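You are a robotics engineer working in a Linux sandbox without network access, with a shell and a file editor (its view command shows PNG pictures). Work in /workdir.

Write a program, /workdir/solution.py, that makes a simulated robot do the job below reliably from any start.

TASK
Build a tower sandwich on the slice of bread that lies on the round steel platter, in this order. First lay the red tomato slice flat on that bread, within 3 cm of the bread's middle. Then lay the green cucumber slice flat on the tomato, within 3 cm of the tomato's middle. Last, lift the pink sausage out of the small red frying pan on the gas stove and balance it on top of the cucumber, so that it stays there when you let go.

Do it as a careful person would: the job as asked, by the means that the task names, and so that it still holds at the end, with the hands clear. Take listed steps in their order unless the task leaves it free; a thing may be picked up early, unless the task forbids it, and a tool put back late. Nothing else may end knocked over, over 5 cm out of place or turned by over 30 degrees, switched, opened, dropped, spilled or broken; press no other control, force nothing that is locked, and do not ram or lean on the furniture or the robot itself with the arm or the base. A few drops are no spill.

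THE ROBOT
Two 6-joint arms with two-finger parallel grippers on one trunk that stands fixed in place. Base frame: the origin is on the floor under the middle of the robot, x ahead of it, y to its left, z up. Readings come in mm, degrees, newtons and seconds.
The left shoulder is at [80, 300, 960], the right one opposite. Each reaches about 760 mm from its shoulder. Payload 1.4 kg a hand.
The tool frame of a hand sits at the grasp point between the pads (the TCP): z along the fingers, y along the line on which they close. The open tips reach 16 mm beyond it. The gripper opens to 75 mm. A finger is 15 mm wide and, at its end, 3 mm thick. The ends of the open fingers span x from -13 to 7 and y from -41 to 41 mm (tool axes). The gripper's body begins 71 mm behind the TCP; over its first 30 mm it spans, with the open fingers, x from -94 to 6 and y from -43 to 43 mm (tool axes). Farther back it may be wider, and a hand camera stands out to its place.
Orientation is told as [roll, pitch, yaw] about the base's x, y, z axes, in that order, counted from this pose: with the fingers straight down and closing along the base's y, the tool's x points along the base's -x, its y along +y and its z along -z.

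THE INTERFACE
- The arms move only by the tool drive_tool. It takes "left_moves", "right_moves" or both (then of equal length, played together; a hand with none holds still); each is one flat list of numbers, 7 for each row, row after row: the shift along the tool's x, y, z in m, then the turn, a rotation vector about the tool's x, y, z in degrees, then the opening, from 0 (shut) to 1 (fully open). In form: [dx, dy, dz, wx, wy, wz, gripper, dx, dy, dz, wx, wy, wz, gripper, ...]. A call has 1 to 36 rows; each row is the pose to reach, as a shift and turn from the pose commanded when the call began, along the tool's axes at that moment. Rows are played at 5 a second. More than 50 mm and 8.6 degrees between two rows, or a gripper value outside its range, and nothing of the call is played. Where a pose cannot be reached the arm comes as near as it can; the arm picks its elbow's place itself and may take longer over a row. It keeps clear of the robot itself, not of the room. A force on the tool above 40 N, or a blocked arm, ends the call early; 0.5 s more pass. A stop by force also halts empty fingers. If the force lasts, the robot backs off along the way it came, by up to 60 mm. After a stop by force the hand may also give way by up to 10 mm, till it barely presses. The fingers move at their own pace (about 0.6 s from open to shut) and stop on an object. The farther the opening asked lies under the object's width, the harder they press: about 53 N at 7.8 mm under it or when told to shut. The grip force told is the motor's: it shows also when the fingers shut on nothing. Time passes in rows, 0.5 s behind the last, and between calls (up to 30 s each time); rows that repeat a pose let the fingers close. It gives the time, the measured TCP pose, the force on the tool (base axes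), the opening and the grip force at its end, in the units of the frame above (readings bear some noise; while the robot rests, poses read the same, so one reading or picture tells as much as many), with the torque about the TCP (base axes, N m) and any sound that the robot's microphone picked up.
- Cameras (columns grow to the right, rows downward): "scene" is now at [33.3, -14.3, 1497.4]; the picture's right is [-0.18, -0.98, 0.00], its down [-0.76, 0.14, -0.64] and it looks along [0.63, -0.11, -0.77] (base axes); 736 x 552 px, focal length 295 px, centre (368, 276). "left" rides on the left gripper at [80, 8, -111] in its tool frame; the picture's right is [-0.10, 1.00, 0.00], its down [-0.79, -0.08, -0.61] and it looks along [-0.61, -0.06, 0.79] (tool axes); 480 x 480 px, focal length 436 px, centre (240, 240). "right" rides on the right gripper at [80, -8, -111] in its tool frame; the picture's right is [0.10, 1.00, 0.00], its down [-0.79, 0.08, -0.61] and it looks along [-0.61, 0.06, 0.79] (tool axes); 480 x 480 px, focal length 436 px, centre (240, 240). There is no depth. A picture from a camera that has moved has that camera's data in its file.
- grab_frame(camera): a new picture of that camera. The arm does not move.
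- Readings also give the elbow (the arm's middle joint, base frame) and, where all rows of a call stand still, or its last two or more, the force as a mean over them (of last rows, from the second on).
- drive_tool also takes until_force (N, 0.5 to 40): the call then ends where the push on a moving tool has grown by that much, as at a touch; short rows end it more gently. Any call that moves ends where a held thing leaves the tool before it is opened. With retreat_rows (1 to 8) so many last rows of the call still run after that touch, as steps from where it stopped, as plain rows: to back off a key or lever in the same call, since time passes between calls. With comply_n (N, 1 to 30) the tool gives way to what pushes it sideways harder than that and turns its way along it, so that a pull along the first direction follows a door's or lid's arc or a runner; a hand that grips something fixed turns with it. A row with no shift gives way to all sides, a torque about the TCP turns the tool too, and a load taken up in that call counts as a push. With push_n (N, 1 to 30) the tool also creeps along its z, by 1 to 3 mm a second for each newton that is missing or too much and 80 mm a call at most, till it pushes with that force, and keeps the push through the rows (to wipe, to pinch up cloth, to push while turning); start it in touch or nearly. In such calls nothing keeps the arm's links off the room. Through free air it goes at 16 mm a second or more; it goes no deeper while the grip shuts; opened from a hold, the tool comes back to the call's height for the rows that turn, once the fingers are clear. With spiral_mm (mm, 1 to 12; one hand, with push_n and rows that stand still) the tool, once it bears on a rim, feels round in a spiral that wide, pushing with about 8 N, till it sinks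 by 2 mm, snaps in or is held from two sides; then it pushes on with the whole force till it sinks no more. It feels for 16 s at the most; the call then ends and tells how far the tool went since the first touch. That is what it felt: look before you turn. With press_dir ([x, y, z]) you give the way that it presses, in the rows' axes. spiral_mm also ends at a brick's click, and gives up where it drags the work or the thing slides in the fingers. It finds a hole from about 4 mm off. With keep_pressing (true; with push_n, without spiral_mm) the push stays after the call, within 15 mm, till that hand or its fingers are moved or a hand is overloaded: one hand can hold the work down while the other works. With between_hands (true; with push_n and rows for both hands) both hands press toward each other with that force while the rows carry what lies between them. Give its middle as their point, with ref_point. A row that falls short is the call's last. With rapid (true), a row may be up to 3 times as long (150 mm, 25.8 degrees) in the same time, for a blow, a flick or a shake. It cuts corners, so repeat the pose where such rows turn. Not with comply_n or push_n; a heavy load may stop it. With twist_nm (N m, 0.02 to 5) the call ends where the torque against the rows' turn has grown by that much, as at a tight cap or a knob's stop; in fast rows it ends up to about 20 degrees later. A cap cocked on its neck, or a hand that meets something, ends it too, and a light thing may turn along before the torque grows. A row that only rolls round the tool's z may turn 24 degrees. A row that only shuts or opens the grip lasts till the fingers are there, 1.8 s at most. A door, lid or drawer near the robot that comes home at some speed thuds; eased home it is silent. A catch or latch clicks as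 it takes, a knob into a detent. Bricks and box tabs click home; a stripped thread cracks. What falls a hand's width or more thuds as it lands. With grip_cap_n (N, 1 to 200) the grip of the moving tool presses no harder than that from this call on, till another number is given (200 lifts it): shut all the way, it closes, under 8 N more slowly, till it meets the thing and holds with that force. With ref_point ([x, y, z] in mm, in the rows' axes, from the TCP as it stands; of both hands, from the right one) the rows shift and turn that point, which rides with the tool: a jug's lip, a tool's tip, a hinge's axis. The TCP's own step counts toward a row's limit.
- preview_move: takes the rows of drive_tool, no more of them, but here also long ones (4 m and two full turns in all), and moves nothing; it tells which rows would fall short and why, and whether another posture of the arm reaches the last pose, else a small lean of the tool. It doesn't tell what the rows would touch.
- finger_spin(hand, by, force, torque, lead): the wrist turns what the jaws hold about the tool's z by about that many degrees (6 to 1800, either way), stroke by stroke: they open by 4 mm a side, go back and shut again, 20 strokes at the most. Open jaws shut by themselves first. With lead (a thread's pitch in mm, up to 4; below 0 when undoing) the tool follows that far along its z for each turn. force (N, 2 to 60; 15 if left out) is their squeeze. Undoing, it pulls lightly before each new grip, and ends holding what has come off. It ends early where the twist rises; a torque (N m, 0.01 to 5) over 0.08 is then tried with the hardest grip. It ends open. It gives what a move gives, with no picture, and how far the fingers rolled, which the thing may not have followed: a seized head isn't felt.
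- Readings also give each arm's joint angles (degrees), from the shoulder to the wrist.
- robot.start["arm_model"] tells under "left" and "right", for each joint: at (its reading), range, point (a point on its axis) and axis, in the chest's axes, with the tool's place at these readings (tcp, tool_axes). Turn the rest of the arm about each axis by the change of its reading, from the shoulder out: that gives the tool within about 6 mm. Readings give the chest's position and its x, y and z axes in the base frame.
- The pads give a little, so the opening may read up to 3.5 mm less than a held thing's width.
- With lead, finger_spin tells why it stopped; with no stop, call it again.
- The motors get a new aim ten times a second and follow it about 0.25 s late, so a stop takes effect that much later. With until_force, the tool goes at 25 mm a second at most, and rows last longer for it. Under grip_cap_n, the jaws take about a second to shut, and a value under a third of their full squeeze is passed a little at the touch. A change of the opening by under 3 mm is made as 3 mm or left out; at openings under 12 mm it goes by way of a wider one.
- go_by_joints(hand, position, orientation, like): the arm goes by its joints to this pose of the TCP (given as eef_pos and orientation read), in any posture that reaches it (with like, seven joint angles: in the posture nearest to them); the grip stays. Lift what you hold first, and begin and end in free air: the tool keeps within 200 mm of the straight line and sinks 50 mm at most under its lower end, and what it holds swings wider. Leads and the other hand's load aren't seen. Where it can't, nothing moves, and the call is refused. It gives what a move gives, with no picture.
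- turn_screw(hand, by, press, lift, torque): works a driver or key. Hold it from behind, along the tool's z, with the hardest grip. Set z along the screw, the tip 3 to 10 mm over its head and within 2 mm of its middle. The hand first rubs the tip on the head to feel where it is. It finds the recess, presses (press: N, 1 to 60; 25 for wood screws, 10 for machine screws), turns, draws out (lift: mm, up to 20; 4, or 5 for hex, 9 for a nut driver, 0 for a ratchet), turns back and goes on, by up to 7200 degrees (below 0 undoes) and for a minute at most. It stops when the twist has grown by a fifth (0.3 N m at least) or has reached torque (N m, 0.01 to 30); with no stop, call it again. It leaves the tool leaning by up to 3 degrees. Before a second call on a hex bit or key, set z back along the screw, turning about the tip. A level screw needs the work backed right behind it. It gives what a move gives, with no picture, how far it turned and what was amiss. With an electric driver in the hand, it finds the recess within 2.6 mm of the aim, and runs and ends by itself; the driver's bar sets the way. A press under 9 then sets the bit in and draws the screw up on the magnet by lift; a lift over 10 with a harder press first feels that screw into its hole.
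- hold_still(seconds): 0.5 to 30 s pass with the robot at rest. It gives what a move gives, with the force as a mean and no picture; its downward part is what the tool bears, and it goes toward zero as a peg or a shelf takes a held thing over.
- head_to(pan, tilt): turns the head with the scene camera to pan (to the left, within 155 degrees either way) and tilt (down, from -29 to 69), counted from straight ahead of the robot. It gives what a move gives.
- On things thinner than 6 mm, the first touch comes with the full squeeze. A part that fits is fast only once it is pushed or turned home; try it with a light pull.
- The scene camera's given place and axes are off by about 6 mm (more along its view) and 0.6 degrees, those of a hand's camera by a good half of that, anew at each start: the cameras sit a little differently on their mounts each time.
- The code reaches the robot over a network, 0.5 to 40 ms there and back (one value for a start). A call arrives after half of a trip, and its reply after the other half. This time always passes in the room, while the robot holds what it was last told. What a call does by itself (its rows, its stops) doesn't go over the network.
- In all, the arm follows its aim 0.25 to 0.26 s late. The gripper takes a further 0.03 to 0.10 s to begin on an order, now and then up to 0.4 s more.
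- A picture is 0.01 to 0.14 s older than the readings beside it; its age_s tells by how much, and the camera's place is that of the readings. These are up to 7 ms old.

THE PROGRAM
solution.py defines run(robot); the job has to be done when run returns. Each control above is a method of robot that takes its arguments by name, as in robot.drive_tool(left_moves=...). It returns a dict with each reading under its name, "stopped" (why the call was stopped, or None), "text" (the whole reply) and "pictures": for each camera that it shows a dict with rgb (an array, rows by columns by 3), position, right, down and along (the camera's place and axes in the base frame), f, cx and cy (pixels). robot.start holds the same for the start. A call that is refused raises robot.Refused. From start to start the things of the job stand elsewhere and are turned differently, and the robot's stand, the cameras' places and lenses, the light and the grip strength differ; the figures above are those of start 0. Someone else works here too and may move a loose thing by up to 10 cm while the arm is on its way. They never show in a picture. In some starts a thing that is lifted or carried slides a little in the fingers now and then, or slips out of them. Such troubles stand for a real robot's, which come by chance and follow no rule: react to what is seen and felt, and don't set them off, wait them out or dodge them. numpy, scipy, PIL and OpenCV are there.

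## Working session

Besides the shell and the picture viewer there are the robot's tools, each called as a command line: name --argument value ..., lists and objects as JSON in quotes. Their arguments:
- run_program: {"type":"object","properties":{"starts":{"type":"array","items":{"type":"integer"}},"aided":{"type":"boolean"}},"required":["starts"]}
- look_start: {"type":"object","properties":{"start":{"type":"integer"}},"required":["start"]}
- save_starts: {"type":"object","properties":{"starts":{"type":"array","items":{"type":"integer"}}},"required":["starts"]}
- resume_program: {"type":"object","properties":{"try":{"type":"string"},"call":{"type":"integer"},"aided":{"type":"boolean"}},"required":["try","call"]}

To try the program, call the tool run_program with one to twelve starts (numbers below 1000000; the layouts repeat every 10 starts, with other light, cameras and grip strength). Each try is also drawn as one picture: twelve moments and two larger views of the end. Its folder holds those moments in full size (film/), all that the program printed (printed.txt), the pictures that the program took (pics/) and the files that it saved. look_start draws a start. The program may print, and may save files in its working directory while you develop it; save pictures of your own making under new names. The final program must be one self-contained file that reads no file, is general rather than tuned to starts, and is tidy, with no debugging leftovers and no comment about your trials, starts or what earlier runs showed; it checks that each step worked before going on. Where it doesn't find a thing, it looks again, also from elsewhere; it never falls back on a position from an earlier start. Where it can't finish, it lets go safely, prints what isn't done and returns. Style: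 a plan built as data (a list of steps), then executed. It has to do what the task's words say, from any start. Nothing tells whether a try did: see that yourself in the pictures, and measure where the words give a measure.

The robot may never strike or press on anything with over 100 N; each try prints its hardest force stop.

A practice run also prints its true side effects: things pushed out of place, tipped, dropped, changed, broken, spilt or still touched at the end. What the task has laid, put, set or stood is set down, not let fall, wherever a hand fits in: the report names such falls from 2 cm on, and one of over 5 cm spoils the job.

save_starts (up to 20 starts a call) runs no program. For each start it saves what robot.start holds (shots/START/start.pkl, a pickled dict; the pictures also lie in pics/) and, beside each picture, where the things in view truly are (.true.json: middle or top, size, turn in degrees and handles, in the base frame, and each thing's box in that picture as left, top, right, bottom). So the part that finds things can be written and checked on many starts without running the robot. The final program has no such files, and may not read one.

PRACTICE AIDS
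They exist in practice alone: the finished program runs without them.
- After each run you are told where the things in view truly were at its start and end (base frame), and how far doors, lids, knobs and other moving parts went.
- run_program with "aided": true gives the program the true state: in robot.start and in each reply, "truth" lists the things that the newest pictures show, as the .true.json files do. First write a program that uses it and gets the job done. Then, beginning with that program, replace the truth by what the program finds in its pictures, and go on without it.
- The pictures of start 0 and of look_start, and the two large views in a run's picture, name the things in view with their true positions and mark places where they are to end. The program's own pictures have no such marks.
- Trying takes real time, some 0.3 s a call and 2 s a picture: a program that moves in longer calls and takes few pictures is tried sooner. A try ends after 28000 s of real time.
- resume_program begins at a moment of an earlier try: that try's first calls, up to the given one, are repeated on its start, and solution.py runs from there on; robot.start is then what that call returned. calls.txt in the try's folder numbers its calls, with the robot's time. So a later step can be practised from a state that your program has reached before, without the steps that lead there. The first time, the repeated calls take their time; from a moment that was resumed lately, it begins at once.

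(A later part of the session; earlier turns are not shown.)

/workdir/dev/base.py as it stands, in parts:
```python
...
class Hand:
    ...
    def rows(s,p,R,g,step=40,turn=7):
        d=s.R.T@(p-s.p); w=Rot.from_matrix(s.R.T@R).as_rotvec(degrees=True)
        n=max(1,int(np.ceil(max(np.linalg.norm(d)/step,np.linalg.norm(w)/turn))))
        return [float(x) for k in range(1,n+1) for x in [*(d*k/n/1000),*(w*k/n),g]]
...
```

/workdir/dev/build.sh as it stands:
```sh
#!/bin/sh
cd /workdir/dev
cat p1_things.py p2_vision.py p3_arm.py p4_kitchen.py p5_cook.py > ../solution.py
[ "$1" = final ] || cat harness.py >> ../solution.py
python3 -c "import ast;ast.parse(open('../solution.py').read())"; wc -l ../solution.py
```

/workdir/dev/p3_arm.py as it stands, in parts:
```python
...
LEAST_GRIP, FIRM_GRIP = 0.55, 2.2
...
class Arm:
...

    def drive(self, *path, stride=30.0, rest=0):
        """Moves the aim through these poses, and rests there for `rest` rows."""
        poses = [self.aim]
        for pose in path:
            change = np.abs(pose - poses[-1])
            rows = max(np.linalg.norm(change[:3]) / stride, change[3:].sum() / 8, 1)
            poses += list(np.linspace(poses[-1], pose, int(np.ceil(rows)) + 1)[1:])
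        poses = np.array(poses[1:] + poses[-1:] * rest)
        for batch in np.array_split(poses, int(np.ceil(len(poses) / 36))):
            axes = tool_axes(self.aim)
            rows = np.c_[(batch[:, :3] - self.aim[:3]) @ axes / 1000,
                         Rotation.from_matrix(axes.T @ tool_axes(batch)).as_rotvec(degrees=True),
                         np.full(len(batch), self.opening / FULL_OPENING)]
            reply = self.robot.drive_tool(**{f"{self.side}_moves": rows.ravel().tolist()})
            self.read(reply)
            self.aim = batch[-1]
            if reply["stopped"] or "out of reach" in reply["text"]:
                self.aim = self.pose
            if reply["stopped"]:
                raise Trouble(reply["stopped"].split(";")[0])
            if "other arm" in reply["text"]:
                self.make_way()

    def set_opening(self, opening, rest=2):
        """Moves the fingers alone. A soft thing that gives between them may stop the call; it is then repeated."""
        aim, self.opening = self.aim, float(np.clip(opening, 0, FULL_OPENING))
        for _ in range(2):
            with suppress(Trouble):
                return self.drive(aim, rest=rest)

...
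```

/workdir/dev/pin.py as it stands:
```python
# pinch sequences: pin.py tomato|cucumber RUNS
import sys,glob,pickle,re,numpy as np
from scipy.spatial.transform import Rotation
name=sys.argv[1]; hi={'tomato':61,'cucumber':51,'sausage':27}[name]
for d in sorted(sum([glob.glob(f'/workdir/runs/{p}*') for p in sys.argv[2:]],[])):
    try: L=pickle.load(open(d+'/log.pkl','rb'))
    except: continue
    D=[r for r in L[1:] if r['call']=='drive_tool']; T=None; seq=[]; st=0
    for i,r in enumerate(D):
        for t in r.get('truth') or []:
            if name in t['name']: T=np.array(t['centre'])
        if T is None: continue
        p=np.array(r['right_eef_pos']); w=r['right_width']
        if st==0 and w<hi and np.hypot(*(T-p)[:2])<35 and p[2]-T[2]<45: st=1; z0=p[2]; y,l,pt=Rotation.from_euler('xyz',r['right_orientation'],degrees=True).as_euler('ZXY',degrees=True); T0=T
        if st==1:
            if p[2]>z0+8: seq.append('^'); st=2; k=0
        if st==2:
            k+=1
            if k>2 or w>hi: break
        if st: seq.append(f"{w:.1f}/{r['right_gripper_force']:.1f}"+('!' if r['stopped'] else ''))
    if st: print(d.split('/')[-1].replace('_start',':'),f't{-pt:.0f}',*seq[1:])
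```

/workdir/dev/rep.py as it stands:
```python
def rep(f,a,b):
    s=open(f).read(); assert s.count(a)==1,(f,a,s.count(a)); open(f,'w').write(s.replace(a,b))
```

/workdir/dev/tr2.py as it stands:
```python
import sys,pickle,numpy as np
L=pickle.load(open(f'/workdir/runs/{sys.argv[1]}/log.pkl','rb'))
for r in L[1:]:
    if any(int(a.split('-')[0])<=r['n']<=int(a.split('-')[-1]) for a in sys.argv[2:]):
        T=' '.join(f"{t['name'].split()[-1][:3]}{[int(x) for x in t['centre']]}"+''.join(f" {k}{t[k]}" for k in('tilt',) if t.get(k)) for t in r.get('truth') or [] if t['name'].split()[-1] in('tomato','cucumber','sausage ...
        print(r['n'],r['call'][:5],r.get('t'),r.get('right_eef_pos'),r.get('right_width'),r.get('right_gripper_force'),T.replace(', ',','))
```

resume_program --try "039_start411" --call 199 --aided true

```text
start 411: the program ran to its end; ended at 442 s after 100 calls; force stops 0; side effects: none; picture: runs/042_start411/film.png
truly, at the start (base frame, mm): slice of tomato middle [452.0, -552.0, 804.0], turned 112.0 degrees; slice of bread middle [468.0, -27.0, 824.0]; slice of cucumber middle [420.0, -220.0, 817.0], turned 180.0 degrees; sausage middle [738.0, -348.0, 903.0]; steel platter middle [468.0, -25.0, 825.0], turned 180.0 degrees; chopping board middle [463.0, -88.0, 807.0], turned 180.0 degrees; right press dial middle [611.0, -115.0, 864.0], turned to 0.0 degrees (shut 0.0, open 240.0); drip tray middle [629.0, 46.0, 915.0], turned 180.0 degrees; left press dial middle [611.0, 150.0, 864.0], turned to 0.0 degrees (shut 0.0, open 240.0); red frying pan middle [651.0, -320.0, 920.0], turned 174.0 degrees
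truly, at the end (base frame, mm): slice of tomato middle [469.0, -27.0, 834.0], turned -133.0 degrees; slice of bread middle [467.0, -29.0, 824.0]; slice of cucumber middle [473.0, -27.0, 841.0], turned 150.0 degrees; sausage middle [468.0, -29.0, 854.0]; jug lid middle [452.0, -680.0, 980.0], turned 180.0 degrees; drink jug middle [452.0, -680.0, 883.0], turned 180.0 degrees
truly, parts that move: right press dial turns from 0 (shut) to 240 (open) degrees: 0 at the start, 0 to 0 on the way, 0 at the end; left press dial turns from 0 (shut) to 240 (open) degrees: 0 at the start, 0 to 0 on the way, 0 at the end; left press lid turns from 0 (shut) to 42 (open) degrees: 17.5 at the start, 17.5 to 17.5 on the way, 17.5 at the end; cartridge lever slides from 0 (shut) to 30 (open) mm: 30 at the start, 30 to 30 on the way, 30 at the end; stove knob turns from 0 (shut) to 150 (open) degrees: 0 at the start, 0 to 0 on the way, 0 at the end; right press lid turns from 0 (shut) to 42 (open) degrees: 20.5 at the start, 20.5 to 20.5 on the way, 20.5 at the end
The tomato slice lies on the bread.
The cucumber slice lies on the tomato slice.
The sausage lies on the cucumber slice.
```

```bash
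cd /workdir/dev; grep -n -A45 "^GRIP" ../runs/042_start411/debug.txt | sed -n 5,75p | cut -c1-210; grep -E "GAUGE|DOWN|INSPECT" ../runs/042_start411/debug.txt | cut -c1-250
```

```text
86-sight sausage [461.8 -94.8 828.5] y174 m0.56 err[-1.2 -3.8  0.5]
87:GRIP [465.4 -98.9 841.4  -6.    0.   16. ]
88-  #43 t375 at [ 468.  -105.4  860.    -6.3    0.2   16.6] lag [ 1.4 -2.   8.6] w 47.0 F [0.3, 0.2, 1.8] 0.1
89-  #44 t376 at [ 465.9 -103.9  856.2   -6.4    0.1   16.6] lag [ 1.1 -2.   7.8] w 47.0 F [1.7, -0.5, 1.5] 0.0
90-  #45 t377 at [ 465.9 -103.5  855.9   -6.5   -0.    16.6] lag [ 1.6 -2.9 10.5] w 47.0 F [-0.1, -1.0, 4.3] 0.0
91-  #46 t378 at [ 466.3 -102.8  855.6   -6.6    0.1   16.7] lag [ 2.4 -3.4 13.2] w 47.0 F [2.1, -0.3, 3.9] 0.0
92-  #47 t378 at [ 466.6 -101.8  855.3   -6.8    0.1   16.9] lag [ 3.4 -3.1 15.9] w 46.9 F [4.8, -0.2, 5.6] 0.1
93-  #48 t379 at [ 466.3 -101.1  855.    -6.8    0.    17. ] lag [ 4.  -2.6 18.6] w 46.9 F [4.4, -1.2, 7.5] 0.1
94-  #49 t380 at [ 466.6 -101.6  855.8   -6.8    0.1   17.1] lag [4.7 0.  8.5] w 46.9 F [6.2, 0.8, 1.1] 0.2
95-DOWN [ 466.6 -101.6  855.8   -6.8    0.1   17.1] off [ 1.2 -2.7 14.4] press 1.0 tip 833.0 {'sau': [463.0, -91.0, 828.0]}
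96-  #50 t381 at [ 466.3 -101.6  855.5   -6.8    0.    17.1] lag [4.4 0.  8.2] w 26.9 F [1.0, 0.2, 1.8] 0.0
97-  #51 t382 at [ 464.  -101.6  854.5   -6.    -0.    16.3] lag [3.4 1.4 7.2] w 26.9 F [-1.9, -0.9, 1.3] 0.1
98-  #52 t382 at [ 463.4 -101.9  853.6   -6.    -0.1   16.2] lag [2.1 0.9 9.3] w 26.9 F [0.5, -0.8, 1.5] 0.0
99-  #53 t383 at [ 463.1 -101.8  850.8   -6.1   -0.3   16.1] lag [0.7 0.5 9.5] w 26.9 F [0.2, -0.6, 1.7] 0.0
100-  #54 t384 at [ 462.8 -101.1  847.7   -6.    -0.5   16. ] lag [-0.9  0.3  9.4] w 26.9 F [-4.4, -1.4, 1.6] 0.0
101-  #55 t385 at [463.8 -99.8 846.4  -5.9  -0.5  16.2] lag [-1.4  0.5 11.1] w 26.9 F [-6.4, -1.8, 2.1] 0.2
102-  #56 t385 at [464.6 -98.4 844.7  -5.8  -0.5  16.4] lag [-1.   1.2 12.4] w 26.9 F [-6.7, -0.7, 0.7] 0.0
103-  #57 t386 at [465.3 -97.  843.1  -5.7  -0.3  16.7] lag [-0.5  2.1 13.8] w 26.9 F [-4.5, -0.7, 2.4] 0.0
104-  #58 t387 at [466.1 -96.1 842.1  -5.7  -0.3  16.9] lag [ 0.2  2.7 15.8] w 26.9 F [-3.9, -0.4, 2.4] 0.0
105-  #59 t388 at [467.9 -94.4 840.1  -5.5  -0.   17.2] lag [ 2.1  4.2 16.8] w 26.9 F [-3.0, -1.7, 2.8] 0.1
106-  #60 t388 at [468.4 -93.6 838.8  -5.4   0.2  17.4] lag [ 3.   5.  18.5] w 26.9 F [-0.6, 0.6, 4.4] 0.1
107-  #61 t389 at [469.4 -92.5 836.4  -5.3   0.4  17.8] lag [ 4.5  6.2 19.1] w 26.7 F [1.9, 1.3, 5.0] 0.1
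108-  #62 t390 at [469.4 -92.6 836.2  -5.3   0.4  17.8] lag [ 5.2  6.3 21.9] w 26.7 F [1.9, 1.1, 3.7] 0.1
109-  #63 t391 at [469.3 -92.4 836.1  -5.3   0.5  17.9] lag [ 5.7  6.7 24.8] w 26.7 F [3.6, 0.6, 6.7] 0.1
110-  #64 t391 at [469.2 -92.4 835.9  -5.3   0.6  18.1] lag [ 6.3  6.9 27.6] w 26.7 F [4.0, 1.7, 9.7] 0.0
111-  #65 t392 at [469.  -92.2 835.6  -5.2   0.8  18.2] lag [ 6.8  7.3 30.3] w 26.7 F [3.1, 0.5, 9.4] 0.1
112-  #66 t393 at [469.5 -94.1 836.8  -5.4   0.8  18.3] lag [ 7.8 10.3 13.1] w 26.7 F [8.8, 4.3, 1.3] 0.1
113-DOWN [469.5 -94.1 836.8  -5.4   0.8  18.3] off [ 4.1  4.8 -4.6] press 1.0 tip 816.7 {'tom': [470.0, -25.0, 835.0], 'bre': [469.0, -26.0, 824.0], 'sau': [463.0, -91.0, 828.0]}
114-  #67 t394 at [469.4 -93.9 836.6  -5.4   0.8  18.3] lag [ 7.6 10.1 14.4] w 26.7 F [4.0, 1.9, 2.6] 0.0
115-  #68 t395 at [469.4 -93.9 836.6  -5.4   0.8  18.3] lag [ 7.6 10.1 14.4] w 26.7 F [5.3, 1.1, 4.7] 0.1
116-  #69 t396 at [468.9 -95.3 835.7  -5.6   0.7  17.8] lag [ 7.1  8.7 13.5] w 21.8 F [3.0, 2.0, 4.3] 0.2
117-  #70 t397 at [468.5 -95.8 835.2  -5.6   0.6  17.8] lag [ 6.7  8.2 13. ] w 18.9 F [4.3, 2.0, 2.3] 0.5
118-  #71 t399 at [467.4 -96.5 834.9  -5.3   0.5  17.5] lag [ 5.6  7.5 12.7] w 14.2 F [-1.8, 0.1, 1.1] 2.9
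119-PINCH sau True 14.2 2.9 moved [-1. -1.  0.]
120-  #72 t401 at [ 456.2 -115.7  869.3   -6.1   -2.3   15.5] lag [-4.6  2.6 -5.9] w 14.1 F [3.8, 2.9, -1.6] 2.4
121-PATH 8 zmax 897.0
122-  #73 t403 at [478.6 -38.8 903.4  -1.9   1.3  17.7] lag [ 0.2 -2.2  6.6] w 14.1 F [-3.4, -2.0, -0.7] 1.1
123-#74 pic left
124-GAUGE sau side gap37 m0.6/1.0 this [ 17.3 -29.1 -13.9] all [ 4.7 -7.1 -2.5]
125-#75 pic right
126-GAUGE sau above gap37 m0.5/1.0 this [ 2.5  1.8 -9.3] all [ 0.3 -0.9 -0.7]
127-#76 pic right
128-OFFSET cuc 2 true 1 dz 7 m 1.0 1.0
129-  #77 t404 at [474.7 -33.3 895.5  -1.9   0.6  17.4] lag [ 0.2 -1.7  5.9] w 14.1 F [3.2, 1.7, 1.2] 2.2
130-  #78 t405 at [474.7 -32.5 893.9  -1.9   0.6  17.5] lag [ 0.2 -1.7  7.3] w 14.1 F [6.8, 2.2, 2.4] 1.6
131-  #79 t406 at [475.4 -32.  892.2  -1.8   0.8  17.6] lag [ 0.9 -1.8  8.6] w 14.1 F [0.5, -1.3, 1.6] 1.7
132-  #80 t407 at [473.9 -31.4 886.5  -1.9   0.5  17.4] lag [-0.2 -1.8  5.9] w 14.1 F [7.7, 2.7, 1.9] 2.1
INSPECT tomato slice True {'tom': [470.0, -25.0, 835.0], 'bre': [469.0, -27.0, 824.0], 'cuc': [470.0, -24.0, 842.0], 'sau': [463.0, -91.0, 828.0]}
INSPECT cucumber slice True {'tom': [470.0, -25.0, 835.0], 'bre': [469.0, -27.0, 824.0], 'cuc': [470.0, -24.0, 842.0], 'sau': [463.0, -91.0, 828.0]}
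DOWN [ 466.6 -101.6  855.8   -6.8    0.1   17.1] off [ 1.2 -2.7 14.4] press 1.0 tip 833.0 {'sau': [463.0, -91.0, 828.0]}
DOWN [469.5 -94.1 836.8  -5.4   0.8  18.3] off [ 4.1  4.8 -4.6] press 1.0 tip 816.7 {'tom': [470.0, -25.0, 835.0], 'bre': [469.0, -26.0, 824.0], 'sau': [463.0, -91.0, 828.0]}
GAUGE sau side gap37 m0.6/1.0 this [ 17.3 -29.1 -13.9] all [ 4.7 -7.1 -2.5]
GAUGE sau above gap37 m0.5/1.0 this [ 2.5  1.8 -9.3] all [ 0.3 -0.9 -0.7]
DOWN [474.5 -29.1 877.7  -1.9   0.6  17.6] off [-0.3 -0.4 -2.5] press 0.0 tip 859.6 {'tom': [469.0, -27.0, 835.0], 'bre': [467.0, -29.0, 824.0], 'cuc': [469.0, -26.0, 842.0], 'sau': [469.0, -27.0, 867.0]}
GAUGE sau side gap12 m0.6/1.0 this [ 15.7 -28.5 -14.3] all [-0.3 -1.  -0.6]
GAUGE sau above gap12 m0.5/0.8 this [  8.2   3.7 -19.1] all [ 0.2 -1.7 -1.7]
DOWN [472.5 -25.9 868.7  -2.4   0.4  17.6] off [-0.3  0.6 -1.3] press 0.0 tip 850.7 {'tom': [469.0, -27.0, 835.0], 'bre': [467.0, -29.0, 824.0], 'cuc': [469.0, -26.0, 842.0], 'sau': [467.0, -24.0, 858.0]}
INSPECT sausage True {'tom': [469.0, -27.0, 834.0], 'bre': [467.0, -29.0, 824.0], 'cuc': [473.0, -27.0, 841.0], 'sau': [468.0, -29.0, 854.0]}
```

```bash
cd /workdir/dev; grep -n -B16 -A40 "stopped in row 5" ../runs/039_start425/debug.txt | head -75 | cut -c1-190; python tr2.py 039_start425 22-36 | cut -c1-200
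```

```text
24-  #14 t31 at [ 412.2 -519.8  832.1  -31.8   18.    -0. ] lag [ 2.6 -0.1  5.2] w 75.1 F [-1.0, 1.0, 1.8] 0.1
25-  #15 t32 at [ 411.6 -519.6  829.3  -31.8   18.1    0. ] lag [ 1.7 -0.3  5.4] w 75.1 F [0.3, 0.5, 1.4] 0.0
26-  #16 t33 at [ 412.6 -518.9  826.1  -31.7   18.     0. ] lag [2.1 0.2 5.2] w 75.1 F [1.9, -2.4, 1.9] 0.0
27-  #17 t34 at [ 412.5 -519.9  824.   -31.8   18.1    0. ] lag [ 2.  -0.7  6.1] w 75.1 F [-1.7, 2.0, 2.7] 0.0
28-  #18 t34 at [ 412.8 -519.4  823.9  -31.8   18.1    0. ] lag [ 2.3 -0.4  9. ] w 75.1 F [-0.3, 0.0, 3.6] 0.1
29-  #19 t35 at [ 412.4 -520.1  823.6  -31.9   18.1    0. ] lag [ 2.  -1.1 11.7] w 75.1 F [-0.7, 0.9, 5.6] 0.1
30-  #20 t36 at [ 412.8 -519.9  823.5  -31.9   18.2    0. ] lag [ 2.3 -1.1 14.6] w 74.8 F [1.1, -0.4, 6.2] 0.1
31-  #21 t36 at [ 412.8 -519.9  823.1  -31.9   18.2   -0.1] lag [ 2.3 -1.2 17.2] w 74.8 F [0.9, -0.7, 9.0] 0.0
32-  #22 t37 at [ 412.8 -519.7  824.4  -31.9   18.2   -0.1] lag [ 2.4 -1.   6.2] w 74.8 F [-0.2, -0.2, 3.0] 0.1
33-DOWN [ 412.8 -519.7  824.4  -31.9   18.2   -0.1] off [ 0.2 -0.5  0.1] press 1.0 tip 806.9 {'tom': [412.0, -505.0, 804.0]}
34-  #23 t38 at [ 412.8 -519.7  824.3  -31.9   18.2   -0.1] lag [ 2.4 -1.   6.1] w 74.8 F [0.1, 0.5, 1.1] 0.1
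35-  #24 t39 at [ 412.6 -520.6  823.7  -32.1   18.2   -0.3] lag [ 2.2 -1.9  5.5] w 63.9 F [-2.1, 1.1, 1.9] 0.0
36-  #25 t40 at [ 412.8 -520.5  823.8  -32.1   18.3   -0.3] lag [ 2.4 -1.8  5.6] w 59.8 F [1.7, -1.4, 3.0] 0.0
37-  #26 t41 at [ 412.6 -520.5  823.7  -32.    18.2   -0.4] lag [ 2.2 -1.8  5.5] w 57.1 F [-1.7, 0.5, 1.4] 0.5
38-  #27 t43 at [ 412.7 -520.8  823.8  -32.1   18.3   -0.5] lag [ 2.3 -2.1  5.6] w 54.1 F [1.2, -0.8, 3.2] 1.1
39-PINCH tom True 54.1 1.1 moved [-1. -2.  0.]
40:#28 !! stopped in row 5 (right hand): the held thing left the tool; the commanded pose is now the measured one []
41:drive TROUBLE stopped in row 5 (right hand): the held thing left the tool
42-  #29 t46 at [ 405.6 -516.9  839.6  -32.1   16.4   -0.4] lag [0.  0.  0.1] w 54.1 F [0.2, -0.2, -1.1] 1.2
43-PATH 5 zmax 860.0
44-  #30 t47 at [ 406.9 -515.7  856.2  -32.    17.8   -0.4] lag [-0.2  1.2 -3.6] w 54.1 F [5.3, -4.5, -1.1] 1.3
45-  #31 t48 at [ 412.2 -520.7  851.3  -32.1   19.    -0.4] lag [-0.8  1.2  3.9] w 54.1 F [-3.5, 2.0, 0.5] 0.7
46-  #32 t49 at [ 412.6 -520.4  847.5  -32.    18.7   -0.4] lag [-0.8  1.5  3.1] w 54.1 F [-2.3, 1.3, 0.6] 1.6
47-  #33 t49 at [ 415.3 -521.6  846.6  -32.    19.3   -0.4] lag [1.8 0.4 5.2] w 54.1 F [-4.2, 2.5, 0.5] 0.6
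48-  #34 t50 at [ 413.5 -521.8  843.4  -32.1   19.3   -0.4] lag [ 1.6 -0.3  5. ] w 54.1 F [0.5, 0.8, 0.5] 1.2
49-  #35 t51 at [ 413.2 -521.3  841.   -32.1   19.4   -0.4] lag [ 1.7 -0.5  5.6] w 54.1 F [1.4, 0.2, 1.8] 1.1
50-  #36 t52 at [ 412.3 -520.8  838.   -32.1   19.4   -0.4] lag [ 1.1 -0.3  5.6] w 54.1 F [-1.3, 0.3, 1.6] 1.2
51-  #37 t52 at [ 412.6 -520.8  835.3  -32.    19.4   -0.4] lag [ 1.1 -0.3  5.9] w 54.1 F [0.3, -0.7, 1.3] 1.2
52-  #38 t53 at [ 412.8 -520.8  832.3  -32.    19.4   -0.4] lag [ 1.2 -0.4  5.9] w 54.1 F [-1.1, 0.8, 1.4] 1.4
53-  #39 t54 at [ 412.9 -520.9  829.9  -32.    19.4   -0.4] lag [ 1.4 -0.5  6.5] w 54.1 F [0.2, 0.0, 1.5] 1.2
54-  #40 t55 at [ 413.  -521.   827.3  -32.    19.4   -0.4] lag [ 1.6 -0.7  6. ] w 54.1 F [0.1, 0.3, 1.5] 1.4
55-DOWN [ 413.  -521.   827.3  -32.    19.4   -0.4] off [ 0.3 -0.2 -0.5] press 0.0 tip 809.7 {'tom': [412.0, -507.0, 807.0]}
56-  #41 t56 at [ 412.9 -520.9  827.2  -32.1   19.3   -0.4] lag [ 1.5 -0.6  5.9] w 61.2 F [0.1, 0.2, 1.5] 0.1
57-  #42 t58 at [ 412.8 -520.9  827.1  -32.1   19.3   -0.4] lag [ 1.4 -0.6  5.8] w 73.1 F [-0.5, 0.6, 1.8] 0.0
58-  #43 t60 at [ 404.5 -515.   855.6  -32.    17.9   -0.4] lag [-1.2  1.3 -7.7] w 73.1 F [0.7, -0.1, -2.6] 0.1
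59-PATH 15 zmax 1020.0
60-  #44 t63 at [ 257.6 -424.9 1016.3  -32.2   -0.5   -0.1] lag [-1.6 -0.5 -3.7] w 73.1 F [-0.1, 0.8, -1.5] 0.1
61-  #45 t66 at [  68.8 -535.8 1019.2  -87.8   -0.2    0.1] lag [ 0.8 -0.9 -0.8] w 73.1 F [0.2, -2.6, 1.7] 0.1
62-#47 pic scene
63-recognise tomato slice [ 423.2 -493.   811. ] y4 m1.00 err[11.2 14.   7. ]
64-recognise cucumber slice [ 438.3 -211.4  810. ] y-1 m1.00 err[18.3  8.6 -7. ]
65-recognise sausage [ 757.6 -339.6  902.5] y139 m1.00 err[19.6  8.4 -0.5]
66-recognise jug [ 462.3 -662.2  849.5] y-15 m0.92 err
67-  #48 t68 at [  68.9 -535.7 1019.2  -87.8   -0.2    0.1] lag [ 0.9 -0.8 -0.8] w 73.1 F [0.2, -3.0, 2.2] 0.1
68-VIEW [ 398.2 -479.8  883.3  -28.    10.     0. ]
69-PATH 22 zmax 1019.0
70-  #49 t74 at [ 397.4 -478.2  886.9  -28.3   10.2    0.5] lag [-0.8  1.6  3.6] w 73.1 F [-3.7, 2.1, 0.3] 0.0
71-#50 pic right
72-sight tomato slice [ 416.4 -521.5  807.8] y-4 m0.97 err[  4.4 -14.5   3.8]
73-GRIP [ 414.6 -520.4  821.2  -31.8   18.     0. ]
74-PATH 6 zmax 887.0
75-  #51 t76 at [ 410.3 -514.2  862.7  -31.4   18.4    0.1] lag [1.4 2.6 5.5] w 73.1 F [-1.4, 1.3, 2.0] 0.1
76-#52 pic right
77-sight tomato slice [ 414.5 -522.7  810.8] y-10 m0.83 err[  2.5 -15.7   6.8]
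78-GRIP [ 412.7 -521.6  824.2  -32.1   18.     0. ]
79-  #53 t77 at [ 412.2 -523.4  841.   -32.3   18.4    0.1] lag [0.9 0.8 6.3] w 73.1 F [-3.0, 3.2, 1.3] 0.0
80-  #54 t78 at [ 413.1 -523.2  838.3  -32.2   18.5    0.1] lag [ 1.5 -0.1  6.6] w 73.1 F [-0.8, 0.9, 1.7] 0.1
81-  #55 t79 at [ 413.  -522.4  835.3  -32.2   18.6    0.1] lag [ 1.6 -0.3  6.6] w 73.1 F [0.6, 0.0, 2.4] 0.0
22 drive 37.2 [412.8, -519.7, 824.4] 74.8 0.1 tom[412,-505,804] bre[468,-27,824] cuc[420,-220,817] sau[738,-348,903] bre[719,113,979] bre[719,113,966]
23 drive 38.0 [412.8, -519.7, 824.3] 74.8 0.1 tom[412,-505,804] bre[468,-27,824] cuc[420,-220,817] sau[738,-348,903] bre[719,113,979] bre[719,113,966]
24 drive 39.1 [412.6, -520.6, 823.7] 63.9 0.0 tom[412,-505,804] bre[468,-27,824] cuc[420,-220,817] sau[738,-348,903] bre[719,113,979] bre[719,113,966]
25 drive 40.2 [412.8, -520.5, 823.8] 59.8 0.0 tom[412,-506,804] bre[468,-27,824] cuc[420,-220,817] sau[738,-348,903] bre[719,113,979] bre[719,113,966]
26 drive 41.4 [412.6, -520.5, 823.7] 57.1 0.5 tom[411,-507,804] bre[468,-27,824] cuc[420,-220,817] sau[738,-348,903] bre[719,113,979] bre[719,113,966]
27 drive 42.7 [412.7, -520.8, 823.8] 54.1 1.1 tom[411,-507,804] bre[468,-27,824] cuc[420,-220,817] sau[738,-348,903] bre[719,113,979] bre[719,113,966]
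28 drive 44.5 [405.6, -516.9, 839.5] 54.1 1.0 tom[404,-502,820] tilt1 bre[468,-27,824] cuc[420,-220,817] sau[738,-348,903] bre[719,113,979] bre[719,113,966]
29 drive 45.6 [405.6, -516.9, 839.6] 54.1 1.2 tom[404,-502,820] tilt1 bre[468,-27,824] cuc[420,-220,817] sau[738,-348,903] bre[719,113,979] bre[719,113,966]
30 drive 47.2 [406.9, -515.7, 856.2] 54.1 1.3 tom[405,-503,835] bre[468,-27,824] cuc[420,-220,817] sau[738,-348,903] bre[719,113,979] bre[719,113,966]
31 drive 48.0 [412.2, -520.7, 851.3] 54.1 0.7 tom[411,-506,831] tilt1 bre[468,-27,824] cuc[420,-220,817] sau[738,-348,903] bre[719,113,979] bre[719,113,966]
32 drive 48.7 [412.6, -520.4, 847.5] 54.1 1.6 tom[411,-506,827] tilt1 bre[468,-27,824] cuc[420,-220,817] sau[738,-348,903] bre[719,113,979] bre[719,113,966]
33 drive 49.4 [415.3, -521.6, 846.6] 54.1 0.6 tom[414,-508,826] tilt1 bre[468,-27,824] cuc[420,-220,817] sau[738,-348,903] bre[719,113,979] bre[719,113,966]
34 drive 50.2 [413.5, -521.8, 843.4] 54.1 1.2 tom[412,-507,823] tilt1 bre[468,-27,824] cuc[420,-220,817] sau[738,-348,903] bre[719,113,979] bre[719,113,966]
35 drive 50.9 [413.2, -521.3, 841.0] 54.1 1.1 tom[412,-507,821] tilt2 bre[468,-27,824] cuc[420,-220,817] sau[738,-348,903] bre[719,113,979] bre[719,113,966]
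36 drive 51.7 [412.3, -520.8, 838.0] 54.1 1.2 tom[411,-507,818] tilt2 bre[468,-27,824] cuc[420,-220,817] sau[738,-348,903] bre[719,113,979] bre[719,113,966]
```

```bash
cd /workdir/dev; grep -H "left the tool" ../runs/0[2-4]*/printed.txt | cut -c1-170; python pin.py tomato 039 | cut -c1-220; python pin.py cucumber 039 | cut -c1-220;  python pin.py sausage 039 | cut -c1-220
```

```text
../runs/020_start4/printed.txt:Trouble with the tomato slice: stopped in row 7 (right hand): the held thing left the tool.
../runs/020_start4/printed.txt:Trouble with the tomato slice: stopped in row 6 (right hand): the held thing left the tool.
../runs/020_start6/printed.txt:Trouble with the tomato slice: stopped in row 7 (right hand): the held thing left the tool.
../runs/021_start102/printed.txt:Trouble with the tomato slice: stopped in row 27 (right hand): the held thing left the tool.
../runs/021_start107/printed.txt:Trouble with the tomato slice: stopped in row 27 (right hand): the held thing left the tool.
../runs/021_start5/printed.txt:Trouble with the cucumber slice: stopped in row 2 (right hand): the held thing left the tool.
../runs/022_start111/printed.txt:Trouble with the tomato slice: stopped in row 29 (right hand): the held thing left the tool.
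../runs/022_start115/printed.txt:Trouble with the tomato slice: stopped in row 25 (right hand): the held thing left the tool.
../runs/022_start118/printed.txt:Trouble with the tomato slice: stopped in row 5 (right hand): the held thing left the tool.
../runs/023_start111/printed.txt:Trouble with the tomato slice: stopped in row 1 (right hand): the held thing left the tool.
../runs/023_start111/printed.txt:Trouble with the tomato slice: stopped in row 4 (right hand): the held thing left the tool.
../runs/023_start111/printed.txt:Trouble with the tomato slice: stopped in row 4 (right hand): the held thing left the tool.
../runs/023_start111/printed.txt:Trouble with the tomato slice: stopped in row 4 (right hand): the held thing left the tool.
../runs/023_start111/printed.txt:Trouble with the tomato slice: stopped in row 4 (right hand): the held thing left the tool.
../runs/023_start111/printed.txt:Trouble with the tomato slice: stopped in row 4 (right hand): the held thing left the tool.
../runs/023_start111/printed.txt:Trouble with the tomato slice: stopped in row 1 (right hand): the held thing left the tool.
../runs/023_start111/printed.txt:Trouble with the tomato slice: stopped in row 4 (right hand): the held thing left the tool.
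../runs/023_start111/printed.txt:Trouble with the tomato slice: stopped in row 12 (right hand): the held thing left the tool.
../runs/023_start111/printed.txt:Trouble with the tomato slice: stopped in row 4 (right hand): the held thing left the tool.
../runs/023_start111/printed.txt:Trouble with the tomato slice: stopped in row 4 (right hand): the held thing left the tool.
../runs/023_start111/printed.txt:Trouble with the tomato slice: stopped in row 3 (right hand): the held thing left the tool.
../runs/023_start114/printed.txt:Trouble with the tomato slice: stopped in row 4 (right hand): the held thing left the tool.
../runs/023_start114/printed.txt:Trouble with the tomato slice: stopped in row 4 (right hand): the held thing left the tool.
../runs/023_start114/printed.txt:Trouble with the tomato slice: stopped in row 4 (right hand): the held thing left the tool.
../runs/023_start114/printed.txt:Trouble with the cucumber slice: stopped in row 4 (right hand): the held thing left the tool.
../runs/023_start115/printed.txt:Trouble with the tomato slice: stopped in row 4 (right hand): the held thing left the tool.
../runs/023_start115/printed.txt:Trouble with the tomato slice: stopped in row 3 (right hand): the held thing left the tool.
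../runs/023_start115/printed.txt:Trouble with the tomato slice: stopped in row 3 (right hand): the held thing left the tool.
../runs/023_start118/printed.txt:Trouble with the tomato slice: stopped in row 1 (right hand): the held thing left the tool.
../runs/023_start118/printed.txt:Trouble with the cucumber slice: stopped in row 4 (right hand): the held thing left the tool.
../runs/023_start119/printed.txt:Trouble with the tomato slice: stopped in row 1 (right hand): the held thing left the tool.
../runs/023_start119/printed.txt:Trouble with the tomato slice: stopped in row 4 (right hand): the held thing left the tool.
../runs/023_start119/printed.txt:Trouble with the tomato slice: stopped in row 4 (right hand): the held thing left the tool.
../runs/023_start119/printed.txt:Trouble with the tomato slice: stopped in row 4 (right hand): the held thing left the tool.
../runs/023_start119/printed.txt:Trouble with the tomato slice: stopped in row 4 (right hand): the held thing left the tool.
../runs/023_start119/printed.txt:Trouble with the tomato slice: stopped in row 3 (right hand): the held thing left the tool.
../runs/023_start119/printed.txt:Trouble with the tomato slice: stopped in row 4 (right hand): the held thing left the tool.
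../runs/023_start119/printed.txt:Trouble with the tomato slice: stopped in row 4 (right hand): the held thing left the tool.
../runs/023_start119/printed.txt:Trouble with the tomato slice: stopped in row 3 (right hand): the held thing left the tool.
../runs/023_start119/printed.txt:Trouble with the tomato slice: stopped in row 4 (right hand): the held thing left the tool.
../runs/023_start119/printed.txt:Trouble with the tomato slice: stopped in row 4 (right hand): the held thing left the tool.
../runs/023_start119/printed.txt:Trouble with the tomato slice: stopped in row 4 (right hand): the held thing left the tool.
../runs/023_start120/printed.txt:Trouble with the tomato slice: stopped in row 4 (right hand): the held thing left the tool.
../runs/023_start120/printed.txt:Trouble with the tomato slice: stopped in row 4 (right hand): the held thing left the tool.
../runs/023_start120/printed.txt:Trouble with the tomato slice: stopped in row 4 (right hand): the held thing left the tool.
../runs/023_start120/printed.txt:Trouble with the tomato slice: stopped in row 4 (right hand): the held thing left the tool.
../runs/023_start120/printed.txt:Trouble with the tomato slice: stopped in row 2 (right hand): the held thing left the tool.
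../runs/023_start120/printed.txt:Trouble with the tomato slice: stopped in row 4 (right hand): the held thing left the tool.
../runs/023_start120/printed.txt:Trouble with the tomato slice: stopped in row 4 (right hand): the held thing left the tool.
../runs/023_start120/printed.txt:Trouble with the tomato slice: stopped in row 4 (right hand): the held thing left the tool.
../runs/023_start120/printed.txt:Trouble with the tomato slice: stopped in row 2 (right hand): the held thing left the tool.
../runs/023_start120/printed.txt:Trouble with the tomato slice: stopped in row 4 (right hand): the held thing left the tool.
../runs/023_start120/printed.txt:Trouble with the tomato slice: stopped in row 4 (right hand): the held thing left the tool.
../runs/023_start120/printed.txt:Trouble with the tomato slice: stopped in row 21 (right hand): the held thing left the tool.
../runs/027_start208/printed.txt:Trouble with the tomato slice: stopped in row 1 (right hand): the held thing left the tool.
../runs/034_start415/printed.txt:Trouble with the cucumber slice: stopped in row 7 (right hand): the held thing left the tool.
../runs/039_start425/printed.txt:Trouble with the tomato slice: stopped in row 5 (right hand): the held thing left the tool.
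039:407 t18 57.0/0.0 54.3/0.5 54.3/0.4 54.3/0.5 54.3/0.2 50.6/1.1! 50.6/0.8 ^ 50.6/1.1 50.6/0.9
039:410 t13 57.0/0.1 52.5/2.0 ^ 52.5/1.9 52.5/1.4
039:411 t27 57.0/0.5 53.8/1.2 ^ 53.8/1.5 53.8/1.4
039:412 t0 57.0/1.0 53.2/1.5 ^ 53.2/0.7 53.2/1.6
039:413 t-0 57.0/0.4 54.1/0.8! 54.1/1.2 ^ 54.1/0.4 54.1/0.9
039:416 t13 57.1/0.6 52.2/2.2 ^ 52.2/1.7 52.2/1.7
039:417 t12 57.1/0.4 53.9/0.6 ^ 54.1/0.8 54.1/0.4
039:418 t1 57.0/0.3 53.2/0.8! 53.2/1.9 ^ 53.2/1.6 53.2/1.4
039:419 t1 57.1/0.8 53.2/0.9! 53.2/1.6 ^ 53.2/1.7 53.2/1.8
039:424 t18 57.1/0.2 53.4/1.4! 53.4/1.3 ^ 53.4/1.2 53.4/0.8
039:425 t18 57.1/0.5 54.1/1.1 ^ 54.1/1.0! 54.1/1.2
039:428 t1 57.6/1.3 53.7/1.5! 53.7/1.4 ^ 53.7/1.2 53.7/1.2
039:407 t13 46.7/0.5 42.8/0.2 40.2/3.7 ^ 40.2/2.8 40.2/3.1
039:410 t13 46.4/0.1 43.5/0.0 40.0/3.5! 40.0/3.0 ^ 40.0/3.3 40.0/3.5
039:411 t15 45.9/0.0 43.0/0.5 39.0/6.1! 39.0/6.1 ^ 39.0/5.6 39.0/6.0
039:412 t-0 46.4/0.1 43.3/0.2 39.1/6.2! 39.1/6.3 ^ 39.1/5.6 39.1/6.1
039:413 t-0 46.0/0.1 42.9/0.0 39.0/6.9! 39.0/6.8 ^ 39.0/6.6 39.0/6.9
039:416 t12 46.4/0.0 43.2/0.0 39.1/5.6! 39.1/5.1 ^ 39.1/6.0 39.1/5.5
039:417 t12 46.1/0.1 43.0/0.1 39.3/5.3! 39.3/5.3 ^ 39.3/5.3 39.3/6.1
039:418 t1 46.1/0.0 43.1/0.0 38.9/6.0! 38.9/6.4 ^ 38.9/5.9 38.9/6.3
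039:419 t-0 46.2/0.1 43.4/0.0 39.2/6.1! 39.2/6.0 ^ 39.2/6.3 39.2/6.2
039:424 t34 46.1/0.0 43.2/0.0 39.1/5.9! 39.1/6.0 ^ 39.1/6.4 39.1/6.4
039:425 t16 46.2/0.4 43.5/0.0 39.1/5.6! 39.1/6.1 ^ 39.1/6.0 39.1/5.8
039:428 t1 45.9/0.1 42.9/0.2 40.2/2.9 ^ 40.2/2.8 40.2/2.2
039:407 t46 22.1/0.1 17.2/1.6 14.5/2.1 ^ 14.5/1.9 14.5/1.4
039:410 t58 22.1/0.0 17.3/1.6 14.7/2.7 ^ 14.7/1.9 14.7/2.0
039:411 t58 22.1/0.0 19.0/0.8 14.6/3.1 ^ 14.4/2.1 14.2/2.2
039:412 t30 22.0/0.2 19.4/0.9 14.4/2.3 ^ 14.4/1.5 14.4/1.9
039:413 t33 22.0/0.1 19.2/0.3 15.4/2.3 ^ 15.4/1.2 15.4/1.2
039:416 t55 22.0/0.0 19.1/0.7 14.8/3.1 ^ 14.5/2.4 14.5/2.0
039:417 t50 21.9/0.1 17.7/0.8 15.0/2.2 ^ 15.0/1.6 15.0/1.7
039:418 t29 21.8/0.0 18.0/0.8 15.4/1.9 ^ 15.4/1.2 15.4/1.9
039:419 t35 22.1/0.1 19.0/0.9 15.4/2.6 ^ 15.4/1.4 15.4/1.5
039:424 t58 22.0/0.0 18.3/0.9 15.4/1.8 ^ 15.4/1.9 15.4/1.7
039:425 t61 22.1/0.0 19.0/0.6 15.6/1.9 ^ 15.3/1.3 15.3/2.0
039:428 t28 21.9/0.5 18.3/1.0 15.6/1.6 ^ 15.6/2.1 15.3/1.9
```

```bash
cd /workdir/dev; python - <<'E'
from rep import rep
rep('p3_arm.py','''    def drive(self, *path, stride=30.0, rest=0):
        """Moves the aim through these poses, and rests there for `rest` rows."""
''','''    def drive(self, *path, stride=30.0, rest=0, restarts=3):
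        """Moves the aim through these poses, and rests there for `rest` rows.

        A soft thing that gives between the fingers may be reported lost; while they feel it, the move goes on.
        """
''')
rep('p3_arm.py','''            if reply["stopped"]:
                raise Trouble''','''            if "left the tool" in (reply["stopped"] or "") and self.squeeze >= LEAST_GRIP and restarts:
                reached = np.linalg.norm(poses - self.pose, axis=1).argmin()
                return self.drive(*poses[reached:], stride=stride, restarts=restarts - 1)
            if reply["stopped"]:
                raise Trouble''')
rep('p3_arm.py','''"""Moves the fingers alone. A soft thing that gives between them may stop the call; it is then repeated."""''','''"""Moves the fingers alone; a call that is stopped is repeated."""''')
E
./build.sh; cat t_move.py
```

```text
1359 ../solution.py
exec(open('off.py').read())
from multiprocessing import Pool
TOM=[(410,-439),(452,-552),(363,-488),(360,-377),(491,-456),(412,-505),(381,-441),(473,-439),(224,-364),(343,-414)]
OFF=[(0,0),(0,0),(-100,0),(-100,0),(0,50),(0,0),(-50,50),(-50,50),(-150,50),(-100,0)]
def world(s):
    c=cook(s); o=np.array([*OFF[s%10],0.]); K=c.kitchen
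    K.platter=o+[468,-25,837]; K.stove=o+[728,-328,930]; K.pan=K.stove.copy(); K.handle_yaw=173; K.pan_doubt=DISTANT_VIEW_DOUBT
    for k,p,y in((BREAD,o+[468,-27,829],0),(TOMATO,np.array([*TOM[s%10],804.]),0),(CUCUMBER,o+[420,-220,817],0),(SAUSAGE,o+[738,-348,903],-41),(JUG,o+[452,-680,862],0)): c.things[k]=Sighting(k,p,y)
    return c
def trial(c,st):
    P=c.planner; a=c.arm; o={}
    def go(g):
        p=P.path(g,c.outline()); a.pose=a.aim=g; return max(q[2] for q in p)
    for e in PLAN[:PLAN.index(st)]: c.things[e.thing]=Sighting(e.thing,c.top_of(e.base)+UP*e.thing.height/2)
    try:
        l=c.left_arm; l.pose=l.aim=l.drawn_in(68.); g=c.left_planner.side_view(c.top_of(BREAD)); c.left_planner.path(g,hand_shape(75)); c.kitchen.lookout=g
        a.pose=a.aim=a.drawn_in(-88.); a.width=opening_for(st.thing); goal=c.top_of(st.base); seen=c.things[st.thing]
        v=P.viewpoint(seen,a.azimuth(seen.middle),c.outline()); go(v)
        if st.thing is SAUSAGE: c.kitchen.pan_doubt=0
        g=P.grip(seen,goal); o['grip']=g[3:].round(); o['room']=c.kitchen.clearance(g[None],hand_shape(a.width),FOOD,floor=0).round()[0]
        if g[4]>STEEPEST_HOVER_VIEW: go(P.viewpoint(seen,g[3],c.outline()))
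        go(hovering(g,st.thing))
        c.load=Load(st.thing,g,(seen.middle-g[:3])@tool_axes(g)); del c.things[st.thing]; a.width=st.thing.pinched
        l=P.lay(st.thing,goal,g,6); o['z']=round(go(hovering(l,st.thing))); o['lay']=l[3:].round()
        c.load=None; c.things[st.thing]=Sighting(st.thing,goal+UP*st.thing.height/2,l[3]); a.width=75
        go(P.viewpoint(c.things[BREAD],l[3],c.outline())); go(a.drawn_in(np.clip(a.azimuth(a.pose),-40,30)))
        return 'ok',o
    except Trouble as e: return str(e),o
def job(j):
    s,name,d,yaw=j; c=world(s); k=KINDS.get(name); d=np.array([*d,0.])
    if name=='bread':
        c.things[BREAD].middle+=d; c.kitchen.platter+=d; st=PLAN[yaw]
    elif name=='pan':
        c.things[SAUSAGE].middle+=d; c.kitchen.pan+=d; st=PLAN[2]
    else:
        st=[p for p in PLAN if p.thing is k][0]
        if k is SAUSAGE and yaw is not None: c.things[k].middle=np.append(c.kitchen.pan[:2],903)+d; c.things[k].yaw=yaw
        else: c.things[k].middle+=d
    return j,*trial(c,st)
if __name__=='__main__':
    mode=sys.argv[1]; ring=lambda r,n:[tuple((r*heading(a))[:2].round()) for a in np.arange(0,360,360/n)]
    if mode=='base': jobs=[(s,k,(0,0),None) for s in range(10) for k in('tomato','cucumber','sausage') if k=='tomato' or s in(0,2,4,7,8)]
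    if mode=='sau': jobs=[(s,'sausage',d,y) for s in(0,4,7,8) for d in [(0,0)]+ring(45,6) for y in(-41,0,45,90)]
    if mode=='slices': jobs=[(s,k,d,None) for s in(0,1,3,4,7,8) for d in ring(90,8) for k in('tomato','cucumber')]
    if mode=='bread': jobs=[(s,'bread',d,i) for s in(0,4,8) for d in ring(70,6) for i in(0,2)]
    if mode=='pan': jobs=[(s,'pan',d,None) for s in(0,4,8) for d in ring(60,6)]
    res=Pool(2).map(job,jobs,1); import collections
    for j,r,o in res:
        if r!='ok' or mode=='base': print(j[0],j[1][:3],[int(x) for x in j[2]],j[3],r[:45],*[f'{k}={v}' for k,v in o.items()])
    print(collections.Counter(r for _,r,_ in res))
```

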